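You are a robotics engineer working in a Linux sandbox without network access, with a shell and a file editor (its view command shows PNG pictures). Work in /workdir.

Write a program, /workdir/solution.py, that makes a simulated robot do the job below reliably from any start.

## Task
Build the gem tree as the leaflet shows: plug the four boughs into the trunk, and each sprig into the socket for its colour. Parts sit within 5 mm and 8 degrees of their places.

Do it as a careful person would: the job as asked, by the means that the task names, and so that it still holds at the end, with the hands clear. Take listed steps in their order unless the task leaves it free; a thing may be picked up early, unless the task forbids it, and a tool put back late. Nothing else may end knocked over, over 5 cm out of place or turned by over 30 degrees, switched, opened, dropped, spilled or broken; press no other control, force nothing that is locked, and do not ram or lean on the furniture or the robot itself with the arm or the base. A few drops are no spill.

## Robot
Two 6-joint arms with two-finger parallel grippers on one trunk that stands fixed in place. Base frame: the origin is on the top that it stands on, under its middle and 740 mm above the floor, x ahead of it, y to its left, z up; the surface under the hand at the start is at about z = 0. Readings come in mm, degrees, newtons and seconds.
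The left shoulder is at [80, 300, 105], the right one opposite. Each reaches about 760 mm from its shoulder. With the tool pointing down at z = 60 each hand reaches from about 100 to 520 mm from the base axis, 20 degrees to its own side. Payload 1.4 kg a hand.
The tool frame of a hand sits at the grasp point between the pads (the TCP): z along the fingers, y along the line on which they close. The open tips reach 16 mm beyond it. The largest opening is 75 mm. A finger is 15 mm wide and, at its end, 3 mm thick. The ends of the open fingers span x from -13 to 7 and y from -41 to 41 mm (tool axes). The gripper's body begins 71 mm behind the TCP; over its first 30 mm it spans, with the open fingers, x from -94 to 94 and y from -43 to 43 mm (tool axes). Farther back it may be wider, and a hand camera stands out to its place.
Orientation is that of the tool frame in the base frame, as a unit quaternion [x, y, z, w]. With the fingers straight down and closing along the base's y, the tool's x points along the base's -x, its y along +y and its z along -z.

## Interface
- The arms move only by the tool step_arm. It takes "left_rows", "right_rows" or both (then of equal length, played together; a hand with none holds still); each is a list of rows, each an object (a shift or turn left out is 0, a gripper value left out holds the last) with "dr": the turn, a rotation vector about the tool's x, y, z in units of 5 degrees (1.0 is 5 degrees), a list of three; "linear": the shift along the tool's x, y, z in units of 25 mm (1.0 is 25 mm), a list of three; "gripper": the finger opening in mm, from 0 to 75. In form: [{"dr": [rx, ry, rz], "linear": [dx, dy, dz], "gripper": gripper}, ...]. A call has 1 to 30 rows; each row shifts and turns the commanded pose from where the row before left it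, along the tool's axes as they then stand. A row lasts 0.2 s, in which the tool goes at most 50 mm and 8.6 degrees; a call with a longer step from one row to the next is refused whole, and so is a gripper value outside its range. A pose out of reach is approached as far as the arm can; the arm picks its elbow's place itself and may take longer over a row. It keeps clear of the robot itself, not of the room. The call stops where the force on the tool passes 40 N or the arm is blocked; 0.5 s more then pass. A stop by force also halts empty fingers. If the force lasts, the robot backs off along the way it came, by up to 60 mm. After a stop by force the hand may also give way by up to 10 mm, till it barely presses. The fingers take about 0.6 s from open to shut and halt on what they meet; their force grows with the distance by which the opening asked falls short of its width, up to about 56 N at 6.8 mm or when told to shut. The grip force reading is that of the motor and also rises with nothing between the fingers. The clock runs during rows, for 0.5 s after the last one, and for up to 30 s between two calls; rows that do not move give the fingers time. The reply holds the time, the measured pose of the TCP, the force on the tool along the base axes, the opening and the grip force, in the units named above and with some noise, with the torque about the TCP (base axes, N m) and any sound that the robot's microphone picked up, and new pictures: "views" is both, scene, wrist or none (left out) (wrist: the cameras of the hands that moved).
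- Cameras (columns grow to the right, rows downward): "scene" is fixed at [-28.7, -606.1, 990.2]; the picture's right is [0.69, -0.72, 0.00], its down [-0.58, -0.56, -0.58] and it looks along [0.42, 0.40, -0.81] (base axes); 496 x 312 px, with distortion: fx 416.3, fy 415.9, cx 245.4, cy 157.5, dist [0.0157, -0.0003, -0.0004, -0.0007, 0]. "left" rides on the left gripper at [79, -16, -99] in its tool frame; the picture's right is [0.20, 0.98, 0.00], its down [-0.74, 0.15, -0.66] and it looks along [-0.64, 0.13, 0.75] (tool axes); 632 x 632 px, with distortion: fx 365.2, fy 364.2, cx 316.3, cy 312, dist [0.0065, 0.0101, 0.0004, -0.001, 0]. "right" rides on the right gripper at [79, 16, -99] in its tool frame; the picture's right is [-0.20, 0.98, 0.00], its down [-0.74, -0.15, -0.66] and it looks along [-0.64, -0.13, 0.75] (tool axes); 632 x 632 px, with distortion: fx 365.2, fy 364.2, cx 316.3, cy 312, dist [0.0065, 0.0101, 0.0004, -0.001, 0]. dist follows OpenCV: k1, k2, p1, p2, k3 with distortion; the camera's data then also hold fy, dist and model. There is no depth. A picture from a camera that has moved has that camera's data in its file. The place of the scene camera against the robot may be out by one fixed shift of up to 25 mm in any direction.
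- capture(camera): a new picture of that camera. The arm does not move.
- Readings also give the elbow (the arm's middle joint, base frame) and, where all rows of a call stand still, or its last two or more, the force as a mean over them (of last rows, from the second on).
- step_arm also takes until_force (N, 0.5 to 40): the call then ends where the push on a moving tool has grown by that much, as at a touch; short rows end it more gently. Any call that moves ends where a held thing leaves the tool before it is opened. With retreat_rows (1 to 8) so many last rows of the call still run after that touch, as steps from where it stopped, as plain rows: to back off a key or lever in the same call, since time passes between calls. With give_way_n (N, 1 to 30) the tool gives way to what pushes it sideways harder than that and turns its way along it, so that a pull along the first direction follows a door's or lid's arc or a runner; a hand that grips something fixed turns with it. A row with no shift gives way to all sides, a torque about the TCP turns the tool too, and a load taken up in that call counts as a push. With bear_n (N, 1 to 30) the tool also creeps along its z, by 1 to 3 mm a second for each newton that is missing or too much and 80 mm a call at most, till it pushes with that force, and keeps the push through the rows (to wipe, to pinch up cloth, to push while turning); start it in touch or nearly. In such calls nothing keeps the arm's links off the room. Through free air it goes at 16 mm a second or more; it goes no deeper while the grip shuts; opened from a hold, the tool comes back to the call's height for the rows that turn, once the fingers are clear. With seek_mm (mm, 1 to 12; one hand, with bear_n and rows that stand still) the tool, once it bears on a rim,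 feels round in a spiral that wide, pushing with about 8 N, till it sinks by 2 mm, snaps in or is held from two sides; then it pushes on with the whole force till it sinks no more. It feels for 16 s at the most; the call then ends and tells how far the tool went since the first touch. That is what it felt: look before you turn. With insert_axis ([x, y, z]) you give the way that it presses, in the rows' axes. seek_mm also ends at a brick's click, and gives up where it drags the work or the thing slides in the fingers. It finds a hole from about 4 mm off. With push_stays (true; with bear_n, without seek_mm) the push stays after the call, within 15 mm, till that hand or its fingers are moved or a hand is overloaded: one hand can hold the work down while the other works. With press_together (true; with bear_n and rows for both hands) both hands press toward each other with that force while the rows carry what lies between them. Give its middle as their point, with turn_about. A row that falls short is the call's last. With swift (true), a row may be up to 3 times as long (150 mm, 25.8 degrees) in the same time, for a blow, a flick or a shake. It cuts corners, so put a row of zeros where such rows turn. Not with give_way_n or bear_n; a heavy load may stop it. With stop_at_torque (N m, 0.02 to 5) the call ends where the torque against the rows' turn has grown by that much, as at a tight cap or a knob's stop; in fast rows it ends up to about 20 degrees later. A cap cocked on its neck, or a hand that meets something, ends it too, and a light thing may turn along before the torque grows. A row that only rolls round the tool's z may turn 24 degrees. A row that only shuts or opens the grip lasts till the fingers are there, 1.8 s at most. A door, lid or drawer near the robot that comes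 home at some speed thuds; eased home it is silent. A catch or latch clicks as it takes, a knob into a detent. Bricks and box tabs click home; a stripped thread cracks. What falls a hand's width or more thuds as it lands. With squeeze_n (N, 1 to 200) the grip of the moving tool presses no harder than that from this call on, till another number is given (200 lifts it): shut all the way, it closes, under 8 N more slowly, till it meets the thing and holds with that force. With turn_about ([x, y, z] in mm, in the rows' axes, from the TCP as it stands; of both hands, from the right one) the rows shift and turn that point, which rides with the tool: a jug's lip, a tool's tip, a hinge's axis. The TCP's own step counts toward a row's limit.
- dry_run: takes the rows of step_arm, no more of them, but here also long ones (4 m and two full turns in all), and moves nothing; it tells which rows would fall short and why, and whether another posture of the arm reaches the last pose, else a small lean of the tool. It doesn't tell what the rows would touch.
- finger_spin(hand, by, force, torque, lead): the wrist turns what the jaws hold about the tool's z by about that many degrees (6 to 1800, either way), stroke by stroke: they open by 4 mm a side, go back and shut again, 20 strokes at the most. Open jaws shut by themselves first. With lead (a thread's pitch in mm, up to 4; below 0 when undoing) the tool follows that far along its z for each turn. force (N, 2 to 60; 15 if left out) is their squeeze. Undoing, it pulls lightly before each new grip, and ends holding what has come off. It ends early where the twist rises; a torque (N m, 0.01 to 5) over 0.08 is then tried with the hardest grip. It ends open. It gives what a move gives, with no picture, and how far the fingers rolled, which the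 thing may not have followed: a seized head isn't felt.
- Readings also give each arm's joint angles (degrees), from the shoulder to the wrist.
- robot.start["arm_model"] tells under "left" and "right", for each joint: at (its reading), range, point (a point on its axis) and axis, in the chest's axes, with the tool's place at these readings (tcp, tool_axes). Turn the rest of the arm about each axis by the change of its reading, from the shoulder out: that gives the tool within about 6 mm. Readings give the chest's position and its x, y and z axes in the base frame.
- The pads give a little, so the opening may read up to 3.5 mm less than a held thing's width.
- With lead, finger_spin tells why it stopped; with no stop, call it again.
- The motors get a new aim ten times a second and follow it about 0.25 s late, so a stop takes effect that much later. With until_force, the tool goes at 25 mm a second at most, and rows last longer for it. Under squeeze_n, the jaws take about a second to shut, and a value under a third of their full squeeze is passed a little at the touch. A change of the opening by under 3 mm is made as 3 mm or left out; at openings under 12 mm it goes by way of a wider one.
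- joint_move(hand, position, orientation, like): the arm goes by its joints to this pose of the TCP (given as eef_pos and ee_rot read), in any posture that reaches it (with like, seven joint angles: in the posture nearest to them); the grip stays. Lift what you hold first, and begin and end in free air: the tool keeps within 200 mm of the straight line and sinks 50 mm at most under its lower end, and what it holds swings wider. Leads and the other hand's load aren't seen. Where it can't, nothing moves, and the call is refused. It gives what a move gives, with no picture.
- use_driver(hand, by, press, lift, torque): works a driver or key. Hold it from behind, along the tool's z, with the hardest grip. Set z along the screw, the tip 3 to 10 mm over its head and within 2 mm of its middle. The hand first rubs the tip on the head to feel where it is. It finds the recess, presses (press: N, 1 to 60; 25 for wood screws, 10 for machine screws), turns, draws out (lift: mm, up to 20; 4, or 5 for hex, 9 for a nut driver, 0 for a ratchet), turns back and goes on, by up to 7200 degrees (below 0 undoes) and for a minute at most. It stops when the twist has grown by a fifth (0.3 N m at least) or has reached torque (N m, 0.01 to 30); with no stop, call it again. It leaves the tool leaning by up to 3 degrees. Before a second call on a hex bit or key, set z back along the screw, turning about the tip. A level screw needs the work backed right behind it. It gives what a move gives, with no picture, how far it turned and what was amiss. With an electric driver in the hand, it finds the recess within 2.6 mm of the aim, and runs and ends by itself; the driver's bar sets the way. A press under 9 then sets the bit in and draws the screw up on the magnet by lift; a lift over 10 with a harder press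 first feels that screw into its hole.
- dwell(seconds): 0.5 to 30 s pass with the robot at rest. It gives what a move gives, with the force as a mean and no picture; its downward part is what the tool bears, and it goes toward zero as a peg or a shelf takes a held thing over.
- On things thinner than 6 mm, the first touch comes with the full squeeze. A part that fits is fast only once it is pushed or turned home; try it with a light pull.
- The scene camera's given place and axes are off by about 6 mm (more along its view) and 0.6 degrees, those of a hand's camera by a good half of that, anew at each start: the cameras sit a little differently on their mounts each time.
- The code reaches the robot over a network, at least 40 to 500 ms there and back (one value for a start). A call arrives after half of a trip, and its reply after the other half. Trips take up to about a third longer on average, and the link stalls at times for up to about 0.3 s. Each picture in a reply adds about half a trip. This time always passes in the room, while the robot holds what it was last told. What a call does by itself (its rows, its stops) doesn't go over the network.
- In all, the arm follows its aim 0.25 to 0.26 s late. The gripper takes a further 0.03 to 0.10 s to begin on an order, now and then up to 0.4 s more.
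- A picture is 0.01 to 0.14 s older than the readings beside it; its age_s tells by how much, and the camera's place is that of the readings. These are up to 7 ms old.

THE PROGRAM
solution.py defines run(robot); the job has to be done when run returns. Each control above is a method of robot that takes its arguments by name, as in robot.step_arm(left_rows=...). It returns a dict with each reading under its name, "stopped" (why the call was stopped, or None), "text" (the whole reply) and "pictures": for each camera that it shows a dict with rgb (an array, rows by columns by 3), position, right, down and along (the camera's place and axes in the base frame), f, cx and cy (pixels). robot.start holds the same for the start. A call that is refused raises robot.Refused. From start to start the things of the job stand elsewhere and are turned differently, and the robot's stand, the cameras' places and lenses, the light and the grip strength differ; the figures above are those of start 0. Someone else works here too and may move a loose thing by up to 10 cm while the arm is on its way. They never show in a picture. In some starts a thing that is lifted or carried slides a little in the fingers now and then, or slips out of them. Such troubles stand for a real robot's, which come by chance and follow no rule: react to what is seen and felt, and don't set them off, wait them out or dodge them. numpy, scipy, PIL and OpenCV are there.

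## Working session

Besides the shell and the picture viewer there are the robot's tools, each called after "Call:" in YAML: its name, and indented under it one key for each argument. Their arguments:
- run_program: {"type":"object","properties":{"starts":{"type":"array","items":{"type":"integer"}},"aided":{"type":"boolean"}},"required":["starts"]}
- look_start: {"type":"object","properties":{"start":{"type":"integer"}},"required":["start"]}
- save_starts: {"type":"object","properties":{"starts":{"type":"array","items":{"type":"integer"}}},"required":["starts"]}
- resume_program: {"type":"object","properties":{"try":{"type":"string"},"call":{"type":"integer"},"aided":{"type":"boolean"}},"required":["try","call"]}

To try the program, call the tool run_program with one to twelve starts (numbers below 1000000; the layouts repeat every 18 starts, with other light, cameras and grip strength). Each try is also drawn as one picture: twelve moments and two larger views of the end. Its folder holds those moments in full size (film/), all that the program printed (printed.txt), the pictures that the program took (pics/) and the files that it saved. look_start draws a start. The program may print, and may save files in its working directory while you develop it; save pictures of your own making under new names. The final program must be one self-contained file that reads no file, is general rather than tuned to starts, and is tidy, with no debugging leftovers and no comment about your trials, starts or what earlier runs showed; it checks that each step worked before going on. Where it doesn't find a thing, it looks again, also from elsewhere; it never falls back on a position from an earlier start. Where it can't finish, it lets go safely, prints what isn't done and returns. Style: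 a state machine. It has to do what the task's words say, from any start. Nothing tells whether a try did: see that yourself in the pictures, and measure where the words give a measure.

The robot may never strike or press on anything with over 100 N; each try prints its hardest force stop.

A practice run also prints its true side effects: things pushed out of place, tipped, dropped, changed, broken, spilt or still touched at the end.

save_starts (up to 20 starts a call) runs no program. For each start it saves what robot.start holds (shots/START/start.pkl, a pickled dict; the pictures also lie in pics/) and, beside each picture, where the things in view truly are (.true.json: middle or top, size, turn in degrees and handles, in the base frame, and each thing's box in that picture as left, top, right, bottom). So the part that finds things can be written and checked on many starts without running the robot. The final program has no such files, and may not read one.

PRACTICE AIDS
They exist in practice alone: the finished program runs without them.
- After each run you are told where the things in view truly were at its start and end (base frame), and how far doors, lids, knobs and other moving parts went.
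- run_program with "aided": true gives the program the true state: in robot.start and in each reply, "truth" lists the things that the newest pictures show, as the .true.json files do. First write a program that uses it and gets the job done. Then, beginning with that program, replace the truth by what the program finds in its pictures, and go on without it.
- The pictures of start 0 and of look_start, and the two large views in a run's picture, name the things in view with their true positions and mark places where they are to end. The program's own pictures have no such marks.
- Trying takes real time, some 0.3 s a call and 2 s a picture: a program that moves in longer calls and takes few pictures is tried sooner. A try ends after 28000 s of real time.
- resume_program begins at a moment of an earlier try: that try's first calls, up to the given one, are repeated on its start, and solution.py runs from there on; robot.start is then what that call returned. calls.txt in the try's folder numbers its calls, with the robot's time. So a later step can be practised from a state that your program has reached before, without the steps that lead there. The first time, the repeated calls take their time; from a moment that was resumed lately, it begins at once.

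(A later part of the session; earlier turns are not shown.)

```bash
cd /workdir; ls -la . src dev; cat build.sh; cat src/a_base.py src/b_parts.py
```

```text
.:
total 92
drwxr-xr-x 10 agent agent  4096 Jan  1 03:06 .
drwxr-xr-x 22 root  root   4096 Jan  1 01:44 ..
drwxr-xr-x  2 agent agent  4096 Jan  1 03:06 __pycache__
-rwxr-xr-x  1 agent agent   143 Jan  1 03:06 build.sh
-rw-r--r--  1 agent agent   953 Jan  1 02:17 chk.py
drwxr-xr-x  2 agent agent  4096 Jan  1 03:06 dev
-rw-r--r--  1 agent agent  1450 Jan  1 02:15 mont.py
drwxr-xr-x  2 agent agent  4096 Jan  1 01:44 pics
drwxr-xr-x 11 agent agent  4096 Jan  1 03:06 runs
drwxr-xr-x 20 agent agent  4096 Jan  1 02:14 shots
-rw-r--r--  1 agent agent 39136 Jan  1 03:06 solution.py
drwxr-xr-x  2 agent agent  4096 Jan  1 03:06 src
drwxr-xr-x  3 agent agent  4096 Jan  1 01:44 start0
drwxr-xr-x  2 agent agent  4096 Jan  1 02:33 v

dev:
total 108
drwxr-xr-x  2 agent agent  4096 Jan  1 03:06 .
drwxr-xr-x 10 agent agent  4096 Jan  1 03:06 ..
-rw-r--r--  1 agent agent  1937 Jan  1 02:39 armfit.py
-rw-r--r--  1 agent agent  2840 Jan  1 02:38 ba.py
-rw-r--r--  1 agent agent  3922 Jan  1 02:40 ba2.py
-rw-r--r--  1 agent agent  2178 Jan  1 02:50 carve.py
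-rw-r--r--  1 agent agent  1065 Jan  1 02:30 e1.py
-rw-r--r--  1 agent agent  1155 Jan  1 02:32 e2.py
-rw-r--r--  1 agent agent   377 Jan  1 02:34 e3.py
-rw-r--r--  1 agent agent  1917 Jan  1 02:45 e4.py
-rw-r--r--  1 agent agent  1026 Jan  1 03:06 e5.py
-rw-r--r--  1 agent agent 14853 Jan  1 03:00 fit.pkl
-rw-r--r--  1 agent agent  4045 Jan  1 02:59 fit.py
-rw-r--r--  1 agent agent  1882 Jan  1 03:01 fit2.py
-rw-r--r--  1 agent agent  1206 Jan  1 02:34 gen3.py
-rw-r--r--  1 agent agent  7479 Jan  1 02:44 kin.py
-rw-r--r--  1 agent agent  1411 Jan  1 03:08 lib.py
-rw-r--r--  1 agent agent  7233 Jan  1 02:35 plan3.pkl
-rw-r--r--  1 agent agent  2509 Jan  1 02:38 sfm.py
-rw-r--r--  1 agent agent   650 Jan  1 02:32 sheet.py
-rw-r--r--  1 agent agent   493 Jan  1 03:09 t.py
-rw-r--r--  1 agent agent  2400 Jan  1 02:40 vw.py

src:
total 68
drwxr-xr-x  2 agent agent  4096 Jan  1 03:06 .
drwxr-xr-x 10 agent agent  4096 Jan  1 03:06 ..
-rw-r--r--  1 agent agent  5449 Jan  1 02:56 a_base.py
-rw-r--r--  1 agent agent  6275 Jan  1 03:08 b_parts.py
-rw-r--r--  1 agent agent  8602 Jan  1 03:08 c_see.py
-rw-r--r--  1 agent agent 20738 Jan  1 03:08 d_world.py
-rw-r--r--  1 agent agent  6284 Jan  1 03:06 f_arm.py
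#!/bin/sh
# build.sh [dev files...]
cd /workdir; cat src/[a-z]_*.py "$@" > solution.py; python3 -m py_compile solution.py && wc -l solution.py
"""Builds the gem tree: four boughs into the trunk, then each sprig into the cup for its colour.

The hand cameras match solid models of the parts to their pictures.  One Kalman filter holds
the places of all things together with the errors of the arms and of the camera mounts.
A planner picks arm, grip and path for each part, and a state machine does and checks each step.
Units are mm, degrees and newtons; poses are 4 x 4 matrices in the base frame.
"""
import itertools
from types import SimpleNamespace

import cv2
import numpy as np
from numpy.linalg import inv, norm
from scipy.spatial import ConvexHull
from scipy.spatial.transform import Rotation

RNG = np.random.default_rng(0)
X, Y, Z = 0, 1, 2


# ---------------------------------------------------------------- poses

def shift(x=0.0, y=0.0, z=0.0):
    x, y, z = np.broadcast_arrays(x, y, z)
    pose = np.tile(np.eye(4), x.shape + (1, 1))
    pose[..., X, 3], pose[..., Y, 3], pose[..., Z, 3] = x, y, z
    return pose


def turn(axis, degrees):
    angle = np.radians(degrees)
    pose = np.tile(np.eye(4), angle.shape + (1, 1))
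    i, j = (axis + 1) % 3, (axis + 2) % 3
    pose[..., i, i] = pose[..., j, j] = np.cos(angle)
    pose[..., j, i], pose[..., i, j] = np.sin(angle), -np.sin(angle)
    return pose


def to_pose(vector):
    """The pose of a shift and a rotation vector."""
    vector = np.asarray(vector, float)
    pose = np.tile(np.eye(4), vector.shape[:-1] + (1, 1))
    pose[..., :3, :3] = Rotation.from_rotvec(np.radians(vector[..., 3:])).as_matrix()
    pose[..., :3, 3] = vector[..., :3]
    return pose


def to_vector(pose):
    rotation = np.degrees(Rotation.from_matrix(pose[..., :3, :3]).as_rotvec())
    return np.concatenate([pose[..., :3, 3], rotation], -1)


def carry(pose, points):
    return np.asarray(points, float) @ pose[..., :3, :3].swapaxes(-1, -2) + pose[..., None, :3, 3]


def twists(axes, origin):
    """Columns: how the world moves for a shift along, and a turn about, each of these axes."""
    x, y, z = np.radians(origin)
    out = np.zeros((6, 6))
    out[:3, :3] = out[3:, 3:] = axes
    out[:3, 3:] = np.array([[0, -z, y], [z, 0, -x], [-y, x, 0]]) @ axes
    return out


def angle_between(a, b):
    return np.degrees(np.arccos(np.clip(np.sum(a * b, -1) / (norm(a, axis=-1) * norm(b, axis=-1)), -1, 1)))


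def grid(*ranges):
    return np.array(list(itertools.product(*ranges)), float)


# ---------------------------------------------------------------- the arms' kinematics

SIDE = {"right": 1, "left": -1}
JOINT_AXES = (Z, Y, Y, Y, X, Z)
JOINT_LOW = np.array([-145.0, -85, 5, -85, 5, -115])
JOINT_HIGH = np.array([170.0, 115, 170, 85, 175, 115])
LINKS = shift([60, 20, 0, -60, 0, 0, 44], 0, [105, 0, 264, 245, 74, 0, 166.3])
CAMERA = {"right": to_pose([79, 16, -100, -29.5, -36.27, 96.8]),
          "left": to_pose([79, -16, -100, -34.3, -27.96, 74.7])}


def joint_signs(hand):
    side = SIDE[hand]
    return np.array([side, 1, 1, 1, side, side])


def joint_frames(hand, joints):
    """The frames of the six joints and of the tool."""
    angles = (np.asarray(joints, float) - [0, 0, 0, 0, 90, 0]) * joint_signs(hand)
    frames = [shift(y=-300 * SIDE[hand])]
    for k, axis in enumerate(JOINT_AXES):
        frames.append(frames[-1] @ LINKS[k] @ turn(axis, angles[..., k]))
    return frames[1:] + [frames[-1] @ LINKS[6]]


def tool_pose(hand, joints):
    return joint_frames(hand, joints)[-1]


def joint_twists(hand, frames):
    columns = [twists(f[:3, :3], f[:3, 3])[:, 3 + axis] for f, axis in zip(frames, JOINT_AXES)]
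    return np.array(columns).T * joint_signs(hand)


def solve_joints(hand, pose):
    """The joint angles for a tool pose, NaN where the arm is too short."""
    mirror = np.diag([1.0, SIDE[hand], 1, 1])
    wrist = inv(LINKS[0]) @ shift(y=300) @ mirror @ pose @ mirror @ inv(LINKS[6])
    swing = np.degrees(np.arctan2(wrist[..., Y, 3], wrist[..., X, 3]))
    wrist = turn(Z, -swing) @ wrist
    pitch = np.arctan2(wrist[..., X, Z], wrist[..., Z, Z]) % (2 * np.pi)
    out = wrist[..., X, 3] - LINKS[1, X, 3] - LINKS[4, Z, 3] * np.sin(pitch)
    up = wrist[..., Z, 3] - LINKS[4, Z, 3] * np.cos(pitch)
    upper, fore = LINKS[2, Z, 3], norm(LINKS[3, :3, 3])
    cosine = (out ** 2 + up ** 2 - upper ** 2 - fore ** 2) / (2 * upper * fore)
    bend = np.arccos(np.where(abs(cosine) < 1, cosine, np.nan))
    shoulder = np.arctan2(out, up) - np.arctan2(fore * np.sin(bend), upper + fore * np.cos(bend))
    elbow = bend - np.arctan2(LINKS[3, X, 3], LINKS[3, Z, 3])
    yaw = np.arccos(np.clip(wrist[..., Y, Z], -1, 1))
    roll = np.arctan2(wrist[..., Y, X], wrist[..., Y, Y])
    return np.stack([swing, *np.degrees([shoulder, elbow, pitch - shoulder - elbow, yaw, roll])], -1)


def joint_room(joints):
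    """Degrees left to the nearest joint limit."""
    return np.nan_to_num(np.minimum(joints - JOINT_LOW, JOINT_HIGH - joints).min(-1), nan=-99)


def gravity_torques(hand, frames):
    """N m on each joint from the weight of the links beyond it."""
    masses = [(1, 1.2, (0, 0, 132)), (2, 1.0, (-30, 0, 122)), (3, 0.46, (-40, 0, 74)),
              (4, 0.35, (0, 0, 15)), (4, 0.6, (0, 0, 70))]
    moves, torques = joint_twists(hand, frames), np.zeros(6)
    for link, mass, centre in masses:
        rise = moves[Z] + np.cross(np.radians(moves[3:].T), carry(frames[link], [centre])[0])[:, Z]
        torques[:link + 1] -= np.degrees(mass * 9.81e-3 * rise[:link + 1])
    return torques


# ---------------------------------------------------------------- solid models of the parts and the hand

BRASS, COPPER, WOOD, DARK, TABLE, GREEN, PURPLE, ORANGE, RED, YELLOW, ANY_GEM, OTHER = range(12)
GEMS = {GREEN: "green", PURPLE: "purple", ORANGE: "orange", RED: "red", YELLOW: "yellow"}

CUP = np.array([5.0, 20.0])                       # radius, height
SOCKET = np.array([5.95, 24.0])                   # half width, height
SQUARE_PEG = np.array([3.3, 19.5])                # half width, length
SQUARE_COLLAR = np.array([5.8, 4.2]) 
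ROUND_PEG = np.array([2.33, 15.2])
ROUND_COLLAR = np.array([4.75, 2.7, 2.5, 5.1])    # radius and height of its rim, then of its cone
BALL = np.array([19.5, 13.0, 32.0])               # radius, half height, height of its middle over the collar

# A bough's frame lies under its collar, x toward its tip.  Limbs are rows of x, y, z and radius.
BOUGH_CUPS = {"long": np.array([[53.6, 32, 46.1], [99.6, 0, 36.6]]),
              "short": np.array([[38.0, 31, 47.5], [82.9, 0, 37.4]])}
MAIN_LIMB = {"long": np.array([[0.5, 0, 8.4, 4.5], [3.5, 0, 15.7, 4.3], [12.2, 0, 20.2, 4.5], [32.6, 2.4, 19.3, 4],
                               [53, 3.3, 15.9, 3.4], [83.2, 0, 8.2, 3.3], [99.4, 0, 13.4, 2.9]]),
             "short": np.array([[0.0, 0, 8.6, 3.9], [0.8, 0, 12.8, 3.8], [10.2, 0, 19.7, 4.3], [24, 1.3, 20.7, 3.5],
                                [45.4, 2.6, 15.8, 3.5], [64.5, 0.3, 10.2, 3.3], [81.4, 0, 13.6, 2.6]])}
SIDE_LIMB = {"long": np.array([[27, 0.6, 21.8, 3.3], [38.1, 15.8, 20.6, 3], [46.7, 27.2, 19.4, 2.5], [53.4, 32, 23.5, 2.3]]),
             "short": np.array([[21, 0, 20.3, 3.2], [28, 11.3, 22.4, 2.8], [33, 24.8, 20.3, 2.5], [37.7, 31.3, 24.7, 2.3]])}
BOUGH_SAG = {"long": 3.6, "short": 3.0}

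TRUNK_SOCKETS = np.array([[23.0, 0, 98], [0, 23, 140]])
TRUNK_TOP = np.array([0.0, 0, 200])
TRUNK_STEM = np.array([[0.0, 0, 36, 8], [0, 0, 68, 9], [0, 0, 108, 7], [0, 0, 148, 4.5], [0, 0, 176, 3]])
TRUNK_ARMS = np.array([[[4.0, 0, 48, 4.2], [15.4, 0, 57.5, 4.7], [21, 0, 66, 3.7]],
                       [[0.0, 5, 91, 4], [0, 16, 100, 4.2], [0, 22, 109, 2.9]]])
STONE = np.array([90.0, 72.0, 33.0])

BOARD_TOP = np.array([24.3, 21.8])                # the boughs' board, the sprigs' board
BOARD_HALF = np.array([[140.6, 65.8], [137.8, 74.7]])
BOUGH_HOLES = np.array([[-122.7, 49.1], [-40.9, -44.6], [40.9, 49.1], [122.7, -44.6]])
SPRIG_PITCH = np.array([61.0, 60.0])
SPRIG_HOLES = [(i, j) for i in range(-2, 3) for j in range(-1, 2) if i * j != -2]

# Sections of a finger in tool axes: z, then x and thickness of its front edge, then those of its back edge.
FINGER = np.array([[14.2, 6.05, 2.5, -5.65, 0.2], [-11, 6.4, 6.7, -26.8, 8.3], [-35, 6.25, 16.3, -43, 19],
                   [-51, 5.9, 23.5, -77, 21.6], [-68, -0.8, 29.4, -96, 18]])


def piece(points, material, sigma, ground=False):
    """A convex piece of a thing; sigma tells how true its outline is (mm), None if it is not to be matched."""
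    return SimpleNamespace(points=np.asarray(points, float), material=material, sigma=sigma, ground=ground)


def lathe(profile, at=(0, 0, 0), sides=20):
    """Points of a solid whose profile is a list of radius and height."""
    angles = (np.arange(sides) + 0.5) * 2 * np.pi / sides
    grow = np.sqrt(2) if sides == 4 else 1
    return np.array([[r * grow * np.cos(a), r * grow * np.sin(a), z] for r, z in profile for a in angles]) + at


def tube(size, top, sides=20):
    return lathe([(size[0], 0), (size[0], -size[1])], top, sides)


def peg(size, sides=20):
    return lathe([(size[0], 0), (size[0], 0.8 - size[1]), (size[0] - 0.7, -size[1])], sides=sides)


def oval(radius, height):
    return [(radius * np.cos(a), height * np.sin(a)) for a in np.radians([-72, -45, -15, 15, 45, 72])]


def limb(rows, sigma):
    sphere = lathe(oval(1, 1), sides=8)
    return [piece(np.vstack([a[:3] + a[3] * sphere, b[:3] + b[3] * sphere]), COPPER, sigma)
            for a, b in zip(rows, rows[1:])]


def box(low, high):
    return grid(*zip(low, high))


def bough_cups(kind):
    side, tip = BOUGH_CUPS[kind]
    return np.array([side, side * [1, -1, 1], tip])


def bough_shape(kind):
    """The pieces of a bough; as in a sprig, the peg comes first."""
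    return ([piece(peg(SQUARE_PEG, 4), BRASS, 0.1), piece(tube(SQUARE_COLLAR, (0, 0, SQUARE_COLLAR[1]), 4), BRASS, 0.15)]
            + [piece(tube(CUP, top), BRASS, 0.1) for top in bough_cups(kind)]
            + limb(MAIN_LIMB[kind], 0.7) + limb(SIDE_LIMB[kind], 0.7) + limb(SIDE_LIMB[kind] * [1, -1, 1, 1], 0.7))


def sprig_shape(colour):
    rim, rim_top, cone, cone_top = ROUND_COLLAR
    return [piece(peg(ROUND_PEG), BRASS, 0.1), piece(lathe([(rim, 0), (rim, rim_top), (cone, cone_top)]), BRASS, 0.12),
            piece(lathe([(2.3, cone_top), (2.3, BALL[2] - BALL[1] + 2)], sides=10), COPPER, 1.0),
            piece(lathe(oval(*BALL[:2]), (0, 0, BALL[2]), 14), colour, 3.0)]


def trunk_shape():
    stone = lathe([(0.9, 0), (1, 0.3), (0.9, 0.75), (0.55, 1)]) * STONE
    pieces = [piece(stone, DARK, 8.0, ground=True), piece(tube(CUP, TRUNK_TOP), BRASS, 0.1)] + limb(TRUNK_STEM, 2.5)
    for side in (1, -1):
        pieces += [piece(tube(SOCKET, top * [side, side, 1], 4), BRASS, 0.1) for top in TRUNK_SOCKETS]
        for arm in TRUNK_ARMS:
            pieces += limb(arm * [side, side, 1, 1], 1.5)
    return pieces


def board_shape(index):
    rim = [corner for side in (1, -1) for t in np.linspace(-1, 1, 17) for corner in ((t, side), (side, t))]
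    points = [[*(BOARD_HALF[index] * xy), z] for xy in rim for z in (0, BOARD_TOP[index])]
    return [piece(points, WOOD, 0.5, ground=True)]


def hand_shape(opening):
    """The fingers, the blades first, and the gripper's body, in tool axes."""
    sections = np.array([[(front, 0, z), (front, wide, z), (back, 0, z), (back, thin, z)]
                         for z, front, wide, back, thin in FINGER]) + [0, opening / 2, 0]
    fingers = [piece(np.vstack(sections[k:k + 2]) * [1, side, 1], DARK, 0.25 if k == 0 else None)
               for k in range(len(sections) - 1) for side in (1, -1)]
    half = max(opening / 2 + 26, 43)
    return fingers + [piece(box((-88, -half, -82), (3, half, -67)), DARK, None),
                      piece(box((-88, -43, -110), (3, 43, -82)), DARK, None)]
```

```bash
cd /workdir; cat src/c_see.py src/f_arm.py
```

```text
# ---------------------------------------------------------------- pictures

TINT_RANGE = np.array([[-2.0, 3.0], [-2.0, 3.0], [-2.5, 3.0]])
TINT_BINS = 96


def tints(rgb):
    """Log red over green, log green over blue and log brightness, all against the gripper's grey."""
    grey = np.median(rgb[540:620:2, 220:420:2].reshape(-1, 3), 0) + 4
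    balance = np.array([1.0, 1.0, 1.0]) * grey.mean() / grey
    r, g, b = cv2.split(np.log((cv2.GaussianBlur(rgb.astype(np.float32), (0, 0), 0.7) + 4) * balance.astype(np.float32)))
    return np.dstack([r - g, g - b, np.maximum(r, g) - np.float32(np.log(100))])


def material_maps(rgb):
    u, v, l = cv2.split(tints(rgb))
    s = lambda x, w: 1 / (1 + np.exp(-np.clip(x / w, -30, 30)))
    maps = np.zeros((OTHER,) + u.shape, np.float32)
    maps[BRASS] = s(v - .66, .06) * s(u + .1, .05) * s(.62 * v - u, .05)
    maps[COPPER] = s(u - .42, .04) * s(u - .75 * v, .05) * s(v - .05, .05)
    maps[WOOD] = s(.42 - u, .03) * s(u - .14, .03) * s(.66 - v, .05) * s(v - .22, .04)
    maps[DARK] = s(.11 - abs(u), .03) * s(.15 - abs(v), .03) * s(.2 - l, .1)
    maps[TABLE] = s(-.12 - u, .03) * s(u + .5, .05)
    maps[GREEN] = s(-.5 - u, .05)
    maps[PURPLE] = s(-.3 - v, .05) * s(u, .05)
    maps[ORANGE] = s(u - .6, .05) * s(v - .5, .05)
    maps[RED] = s(u - .8, .05) * s(.25 - v, .05)
    maps[YELLOW] = s(v - 1, .05) * s(.25 - u, .05)
    return maps


class View:
    """A hand camera's picture without distortion, with a map of each material's likelihood."""

    def __init__(self, picture):
        self.focal = np.array([picture["f"], picture["fy"]])
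        self.centre = np.array([picture["cx"], picture["cy"]])
        lens = np.array([[self.focal[0], 0, self.centre[0]], [0, self.focal[1], self.centre[1]], [0, 0, 1]])
        self.size = np.array(picture["rgb"].shape[1::-1])
        warp = cv2.initUndistortRectifyMap(lens, np.array(picture["dist"], float), None, lens, tuple(self.size), cv2.CV_32FC1)
        self.rgb = cv2.remap(np.ascontiguousarray(picture["rgb"], np.uint8), *warp, cv2.INTER_CUBIC,
                             borderMode=cv2.BORDER_REPLICATE)
        self.maps = material_maps(self.rgb)
        for gem in GEMS:
            self.maps[gem] = np.minimum(cv2.GaussianBlur(self.maps[gem], (0, 0), 3) * 3, 1)
        self.maps[ANY_GEM] = self.maps[list(GEMS)].max(0)
        self.blurred = {0: self.maps}

    def project(self, points):
        """Pixels of points given in the camera's axes."""
        return points[..., :2] / np.maximum(points[..., 2:], 1) * self.focal + self.centre

    def inside(self, pixels, margin=0):
        return ((pixels >= margin) & (pixels <= self.size - 1 - margin)).all(-1)

    def at(self, image, pixels):
        cells = np.clip(np.rint(pixels), 0, self.size - 1).astype(int)
        return image[cells[..., 1], cells[..., 0]]

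    def material(self, materials, pixels, blur=0):
        """How likely the materials are at the pixels, which are a table of places."""
        if blur not in self.blurred:
            self.blurred[blur] = np.array([np.minimum(1.5 * cv2.GaussianBlur(m, (0, 0), blur), 1) for m in self.maps])
        pixels = np.clip(pixels, 0, self.size - 1).astype(np.float32)
        rows = pixels[..., 1] + (materials * self.size[1]).astype(np.float32)
        return cv2.remap(self.blurred[blur].reshape(-1, self.size[0]), pixels[..., 0], rows, cv2.INTER_LINEAR)


class Sketch:
    """Things drawn as a camera should see them, and points along their visible outlines."""

    def __init__(self, view, camera, things):
        self.view = view
        self.ids = np.zeros(view.size[::-1], np.uint16)
        drawn, to_camera = [], inv(camera)
        for index, (pose, shape) in enumerate(things):
            pose = to_camera @ pose
            for number, part in shape:
                points = carry(pose, part.points)
                near = np.flatnonzero(points[:, Z] > 12)
                pixels = view.project(points[near]).astype(np.float32)
                if len(near) < 4 or (pixels.max(0) < 0).any() or (pixels.min(0) > view.size).any():
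                    continue
                hull = cv2.convexHull(pixels, returnPoints=False)[:, 0]
                depth = norm(points.mean(0)) + 2000 * part.ground
                drawn.append((depth, index, number, part, near[hull], points[near[hull]], pixels[hull]))
        drawn.sort(key=lambda item: -item[0])
        for k, item in enumerate(drawn):
            cv2.fillConvexPoly(self.ids, np.rint(item[-1] * 8).astype(np.int32), k + 1, shift=3)
        self.owners = np.array([-1] + [item[1] for item in drawn])
        self.numbers = np.array([-1] + [item[2] for item in drawn])
        self.materials = np.array([OTHER] + [item[3].material for item in drawn])
        self.grounds = np.array([False] + [item[3].ground for item in drawn])
        self.sigmas = np.array([0] + [item[3].sigma or 0 for item in drawn])
        self.trace([item[4:] for item in drawn])

    def trace(self, outlines):
        """Sets points along the outlines and keeps those that lie against another material."""
        view = self.view
        ids = np.repeat(np.arange(len(outlines)) + 1, [len(item[0]) for item in outlines])
        corners, points, pixels = (np.concatenate(column) for column in zip(*outlines))
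        following = np.where(np.roll(ids, -1) == ids, np.arange(len(ids)) + 1, np.searchsorted(ids, ids))
        sides = pixels[following] - pixels
        lengths = norm(sides, axis=1) + 1e-6
        spacing = np.maximum(np.bincount(ids, lengths) / 150, np.where(self.sigmas > 0.3, 5, 2.5))
        counts = lengths / spacing[ids] * (self.sigmas[ids] > 0)
        ends = np.cumsum(counts)
        marks = np.arange(0.5, ends[-1])
        side = np.searchsorted(ends, marks)
        share = 1 - (ends[side] - marks) / counts[side]
        places = points[side] + share[:, None] * (points[following[side]] - points[side])
        spots, own = view.project(places), ids[side]
        normals = sides[side, ::-1] * [1, -1] / lengths[side, None]
        inner, outer = view.at(self.ids, spots - 1.5 * normals), view.at(self.ids, spots + 2.5 * normals)
        keep = view.inside(spots, 5) & (inner == own) & (outer < own) & (self.materials[outer] != self.materials[own])
        self.piece, self.points, self.pixels, self.normals = own[keep], places[keep], spots[keep], normals[keep]
        self.between = corners[side][keep], corners[following[side]][keep], share[keep]
        self.material, self.owner = self.materials[self.piece], self.owners[self.piece]
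        self.scale = view.focal[0] / self.points[:, Z]
        self.weights = np.interp(self.sigmas[self.piece], [0.5, 0.7, 1.5], [1, 0.5, 0]) * np.minimum(self.scale / 1.2, 1) ** 2

    def find_edges(self, reach):
        """For each outline point, how far out the picture's edge lies (px) and whether there is one."""
        if not len(self.pixels):
            return np.zeros(0), np.zeros(0, bool)
        view = self.view
        steps = np.arange(-reach - 3, reach + 4)
        lines = (self.pixels[:, None] + steps[:, None] * self.normals[:, None]).astype(np.float32)
        likely = view.material(self.material[:, None], lines)
        band = (likely[:, :-2] + likely[:, 1:-1] + likely[:, 2:]) / 3
        drop = band[:, :-4] - band[:, 4:]
        colours = cv2.remap(view.rgb, lines[..., 0], lines[..., 1], cv2.INTER_LINEAR).astype(np.float32)
        slope = norm(colours[:, 4:-2] - colours[:, 2:-4], axis=2)
        rough = (self.material == COPPER) | (self.material >= GREEN)
        slope = np.where(rough[:, None], np.maximum(drop, 0), slope) + 1e-6
        merit = np.maximum(drop, 0) * np.sqrt(slope) * np.exp(-0.5 * (steps[3:-3] / reach) ** 2)
        rows, best = np.arange(len(merit)), merit.argmax(1)
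        found = (drop[rows, best] > 0.3) & (best > 0) & (best < 2 * reach)
        window = np.clip(best[:, None] + np.arange(-2, 3), 0, 2 * reach)
        weights = np.take_along_axis(slope, window, 1)
        weights = np.maximum(weights - 0.4 * weights.max(1, keepdims=True), 0)
        return (weights * window).sum(1) / weights.sum(1) - reach, found

    def pixel_moves(self, camera):
        """How each outline point moves in the picture for a twist of its thing against the camera."""
        rays = np.zeros((len(self.points), 2, 3))
        rays[:, 0, 0] = rays[:, 1, 1] = 1
        rays[:, :, 2] = -self.points[:, :2] / self.points[:, 2:]
        along = self.scale[:, None, None] * rays @ camera[:3, :3].T
        return np.concatenate([along, np.radians(np.cross(carry(camera, self.points)[:, None], along))], 2)


# ---------------------------------------------------------------- driving a soft arm

class Setback(Exception):
    """A step did not work out."""


class Arm:
    """Leads the tool along paths of true joint angles, allowing for sag, friction and play."""

    FRICTION = np.array([0.3, 0.65, 0.6, 0.5, 0.45, 0.3])
    LEAST_TURN = np.array([0.04, 0.04, 0.04, 0.06, 0.06, 0.15])

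    def __init__(self, robot, hand):
        self.robot, self.hand, self.name = robot, hand, hand.name
        self.aim = np.delete(robot.start["arm_model"][self.name]["at"], 2)
        self.joints, self.ways, self.grip = self.aim.copy(), np.zeros(6), 75.0
        self.lag = np.column_stack([np.zeros(6), np.zeros(6), self.FRICTION])
        self.lag_cov = np.tile(np.diag([0.3, 0.15, 0.2]) ** 2, (6, 1, 1))
        self.take(robot.start)

    def take(self, reply):
        """Reads the joints, sharpened by the finer reading of the tool's place."""
        joints = np.delete(reply[f"{self.name}_joint angles"], 2)
        frames = joint_frames(self.name, joints)
        place = frames[-1][:3, 3]
        slopes = (inv(twists(np.eye(3), place)) @ joint_twists(self.name, frames))[:3]
        joints += slopes.T @ np.linalg.solve(slopes @ slopes.T + 4 * np.eye(3), reply[f"{self.name}_eef_pos"] - place)
        self.ways = np.clip(self.ways + (joints - self.joints) / 0.16, -1, 1)
        self.joints, self.reply = joints, reply
        self.opening, self.force = reply[f"{self.name}_opening"], np.array(reply[f"{self.name}_force"])
        self.hand.read(SimpleNamespace(joints=joints, ways=self.ways, opening=self.opening))

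    def lag_terms(self, joints, ways):
        """A joint trails its aim by a rest, by a share of its load and by its friction."""
        return np.column_stack([np.ones(6), gravity_torques(self.name, joint_frames(self.name, joints)), ways])

    def learn_lag(self, ways, travel):
        terms = self.lag_terms(self.joints, ways)
        self.lag_cov[:, 0, 0] += 0.06 ** 2 + 0.15 ** 2 * np.minimum(travel / 20, 1)
        for k in np.flatnonzero(ways):
            spread = self.lag_cov[k] @ terms[k]
            gain = spread / (terms[k] @ spread + 0.05 ** 2)
            self.lag[k] += gain * (self.aim[k] - self.joints[k] - terms[k] @ self.lag[k])
            self.lag_cov[k] -= np.outer(gain, spread)

    def aim_for(self, true_joints, ways):
        """The aim that brings the joints there; a joint whose way is 0 keeps its aim."""
        joints = true_joints - self.hand.joint_errors(self.hand.error_effects(true_joints, ways))
        return np.where(ways, joints + np.sum(self.lag_terms(joints, ways) * self.lag, 1), self.aim)

    def rows(self, aims):
        poses = tool_pose(self.name, np.vstack([self.aim, aims]))
        return [{"linear": (step[:3] / 25).tolist(), "dr": (step[3:] / 5).tolist(), "gripper": float(self.grip)}
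                for step in to_vector(inv(poses[:-1]) @ poses[1:])]

    def send(self, aims, look=False, **options):
        for first in range(0, len(aims), 30):
            part = aims[first:first + 30]
            if look and first + 30 >= len(aims):
                options["views"] = "wrist"
            self.take(self.robot.step_arm(**{f"{self.name}_rows": self.rows(part)}, **options))
            self.aim = part[-1]
            if self.reply["stopped"]:
                self.aim = self.joints.copy()
                raise Setback(f"the {self.name} arm was stopped: {self.reply['stopped']}")

    def follow(self, corners, pace=30.0, touching=False):
        """Goes through these true joint angles at up to pace mm a row, easing into the last."""
        corners = np.vstack([self.hand.joints(), corners])
        path = np.vstack([corners[:1]] + [np.linspace(a, b, 2 + int(abs(b - a).max()))[1:] for a, b in zip(corners, corners[1:])])
        poses = tool_pose(self.name, path)
        steps = to_vector(inv(poses[:-1]) @ poses[1:])
        lengths = np.max([norm(steps[:, :3], axis=1), 5.5 * norm(steps[:, 3:], axis=1), 4 * abs(np.diff(path, axis=0)).max(1)], 0)
        along = np.concatenate([[0], np.cumsum(lengths + 1e-6)])
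        left = [0.0]
        while left[-1] < along[-1]:
            left.append(left[-1] + min(pace, 2 + left[-1], 4 + 0.6 * (along[-1] - left[-1])))
        marks = along[-1] * (1 - np.array(left[::-1]) / left[-1])
        stops = np.column_stack([np.interp(marks, along, column) for column in path.T])
        ways, last, aims = np.zeros(6), stops[0], []
        for stop in stops[1:]:
            turning = abs(stop - last) > self.LEAST_TURN
            ways, last = np.where(turning, np.sign(stop - last), ways), np.where(turning, stop, last)
            aims.append(self.aim_for(stop, ways))
        self.send(aims)
        if not touching:
            self.learn_lag(ways, np.ptp(path, axis=0))

    def joints_for(self, poses):
        return solve_joints(self.name, inv(self.hand.stand()) @ poses)

    def slide(self, goal, pace=15.0, touching=False):
        """Goes straight to a pose."""
        start = self.hand.pose()
        step = to_vector(inv(start) @ goal)
        shares = np.linspace(0, 1, 2 + int(norm(step[:3]) / 8))[1:, None]
        corners = self.joints_for(start @ to_pose(step * shares))
        if joint_room(corners).min() < -2:
            raise Setback(f"the {self.name} arm can't go straight on")
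        self.follow(corners, pace, touching)

    def miss(self, goal, point=(0, 0, 0)):
        """How far a point of the tool is from where the goal would have it."""
        return (carry(goal, [point]) - carry(self.hand.pose(), [point]))[0]

    def settle(self, goal, point=(0, 0, 0), within=0.8):
        """Goes to a pose and corrects till a point of the tool is near enough."""
        for _ in range(6):
            if norm(self.miss(goal, point) * [1, 1, 0.5]) < within and norm(to_vector(inv(goal) @ self.hand.pose())[3:]) < 1:
                return
            self.slide(goal)

    def set_grip(self, opening, squeeze=200):
        self.grip = opening
        self.send([self.aim] * (7 if opening == 0 else 4), squeeze_n=squeeze)

    def picture(self):
        self.send([self.aim] * 2, look=True)
        view = View(self.reply["pictures"][self.name])
        view.hand, view.reading = self.hand, self.hand.reading
        return view
```

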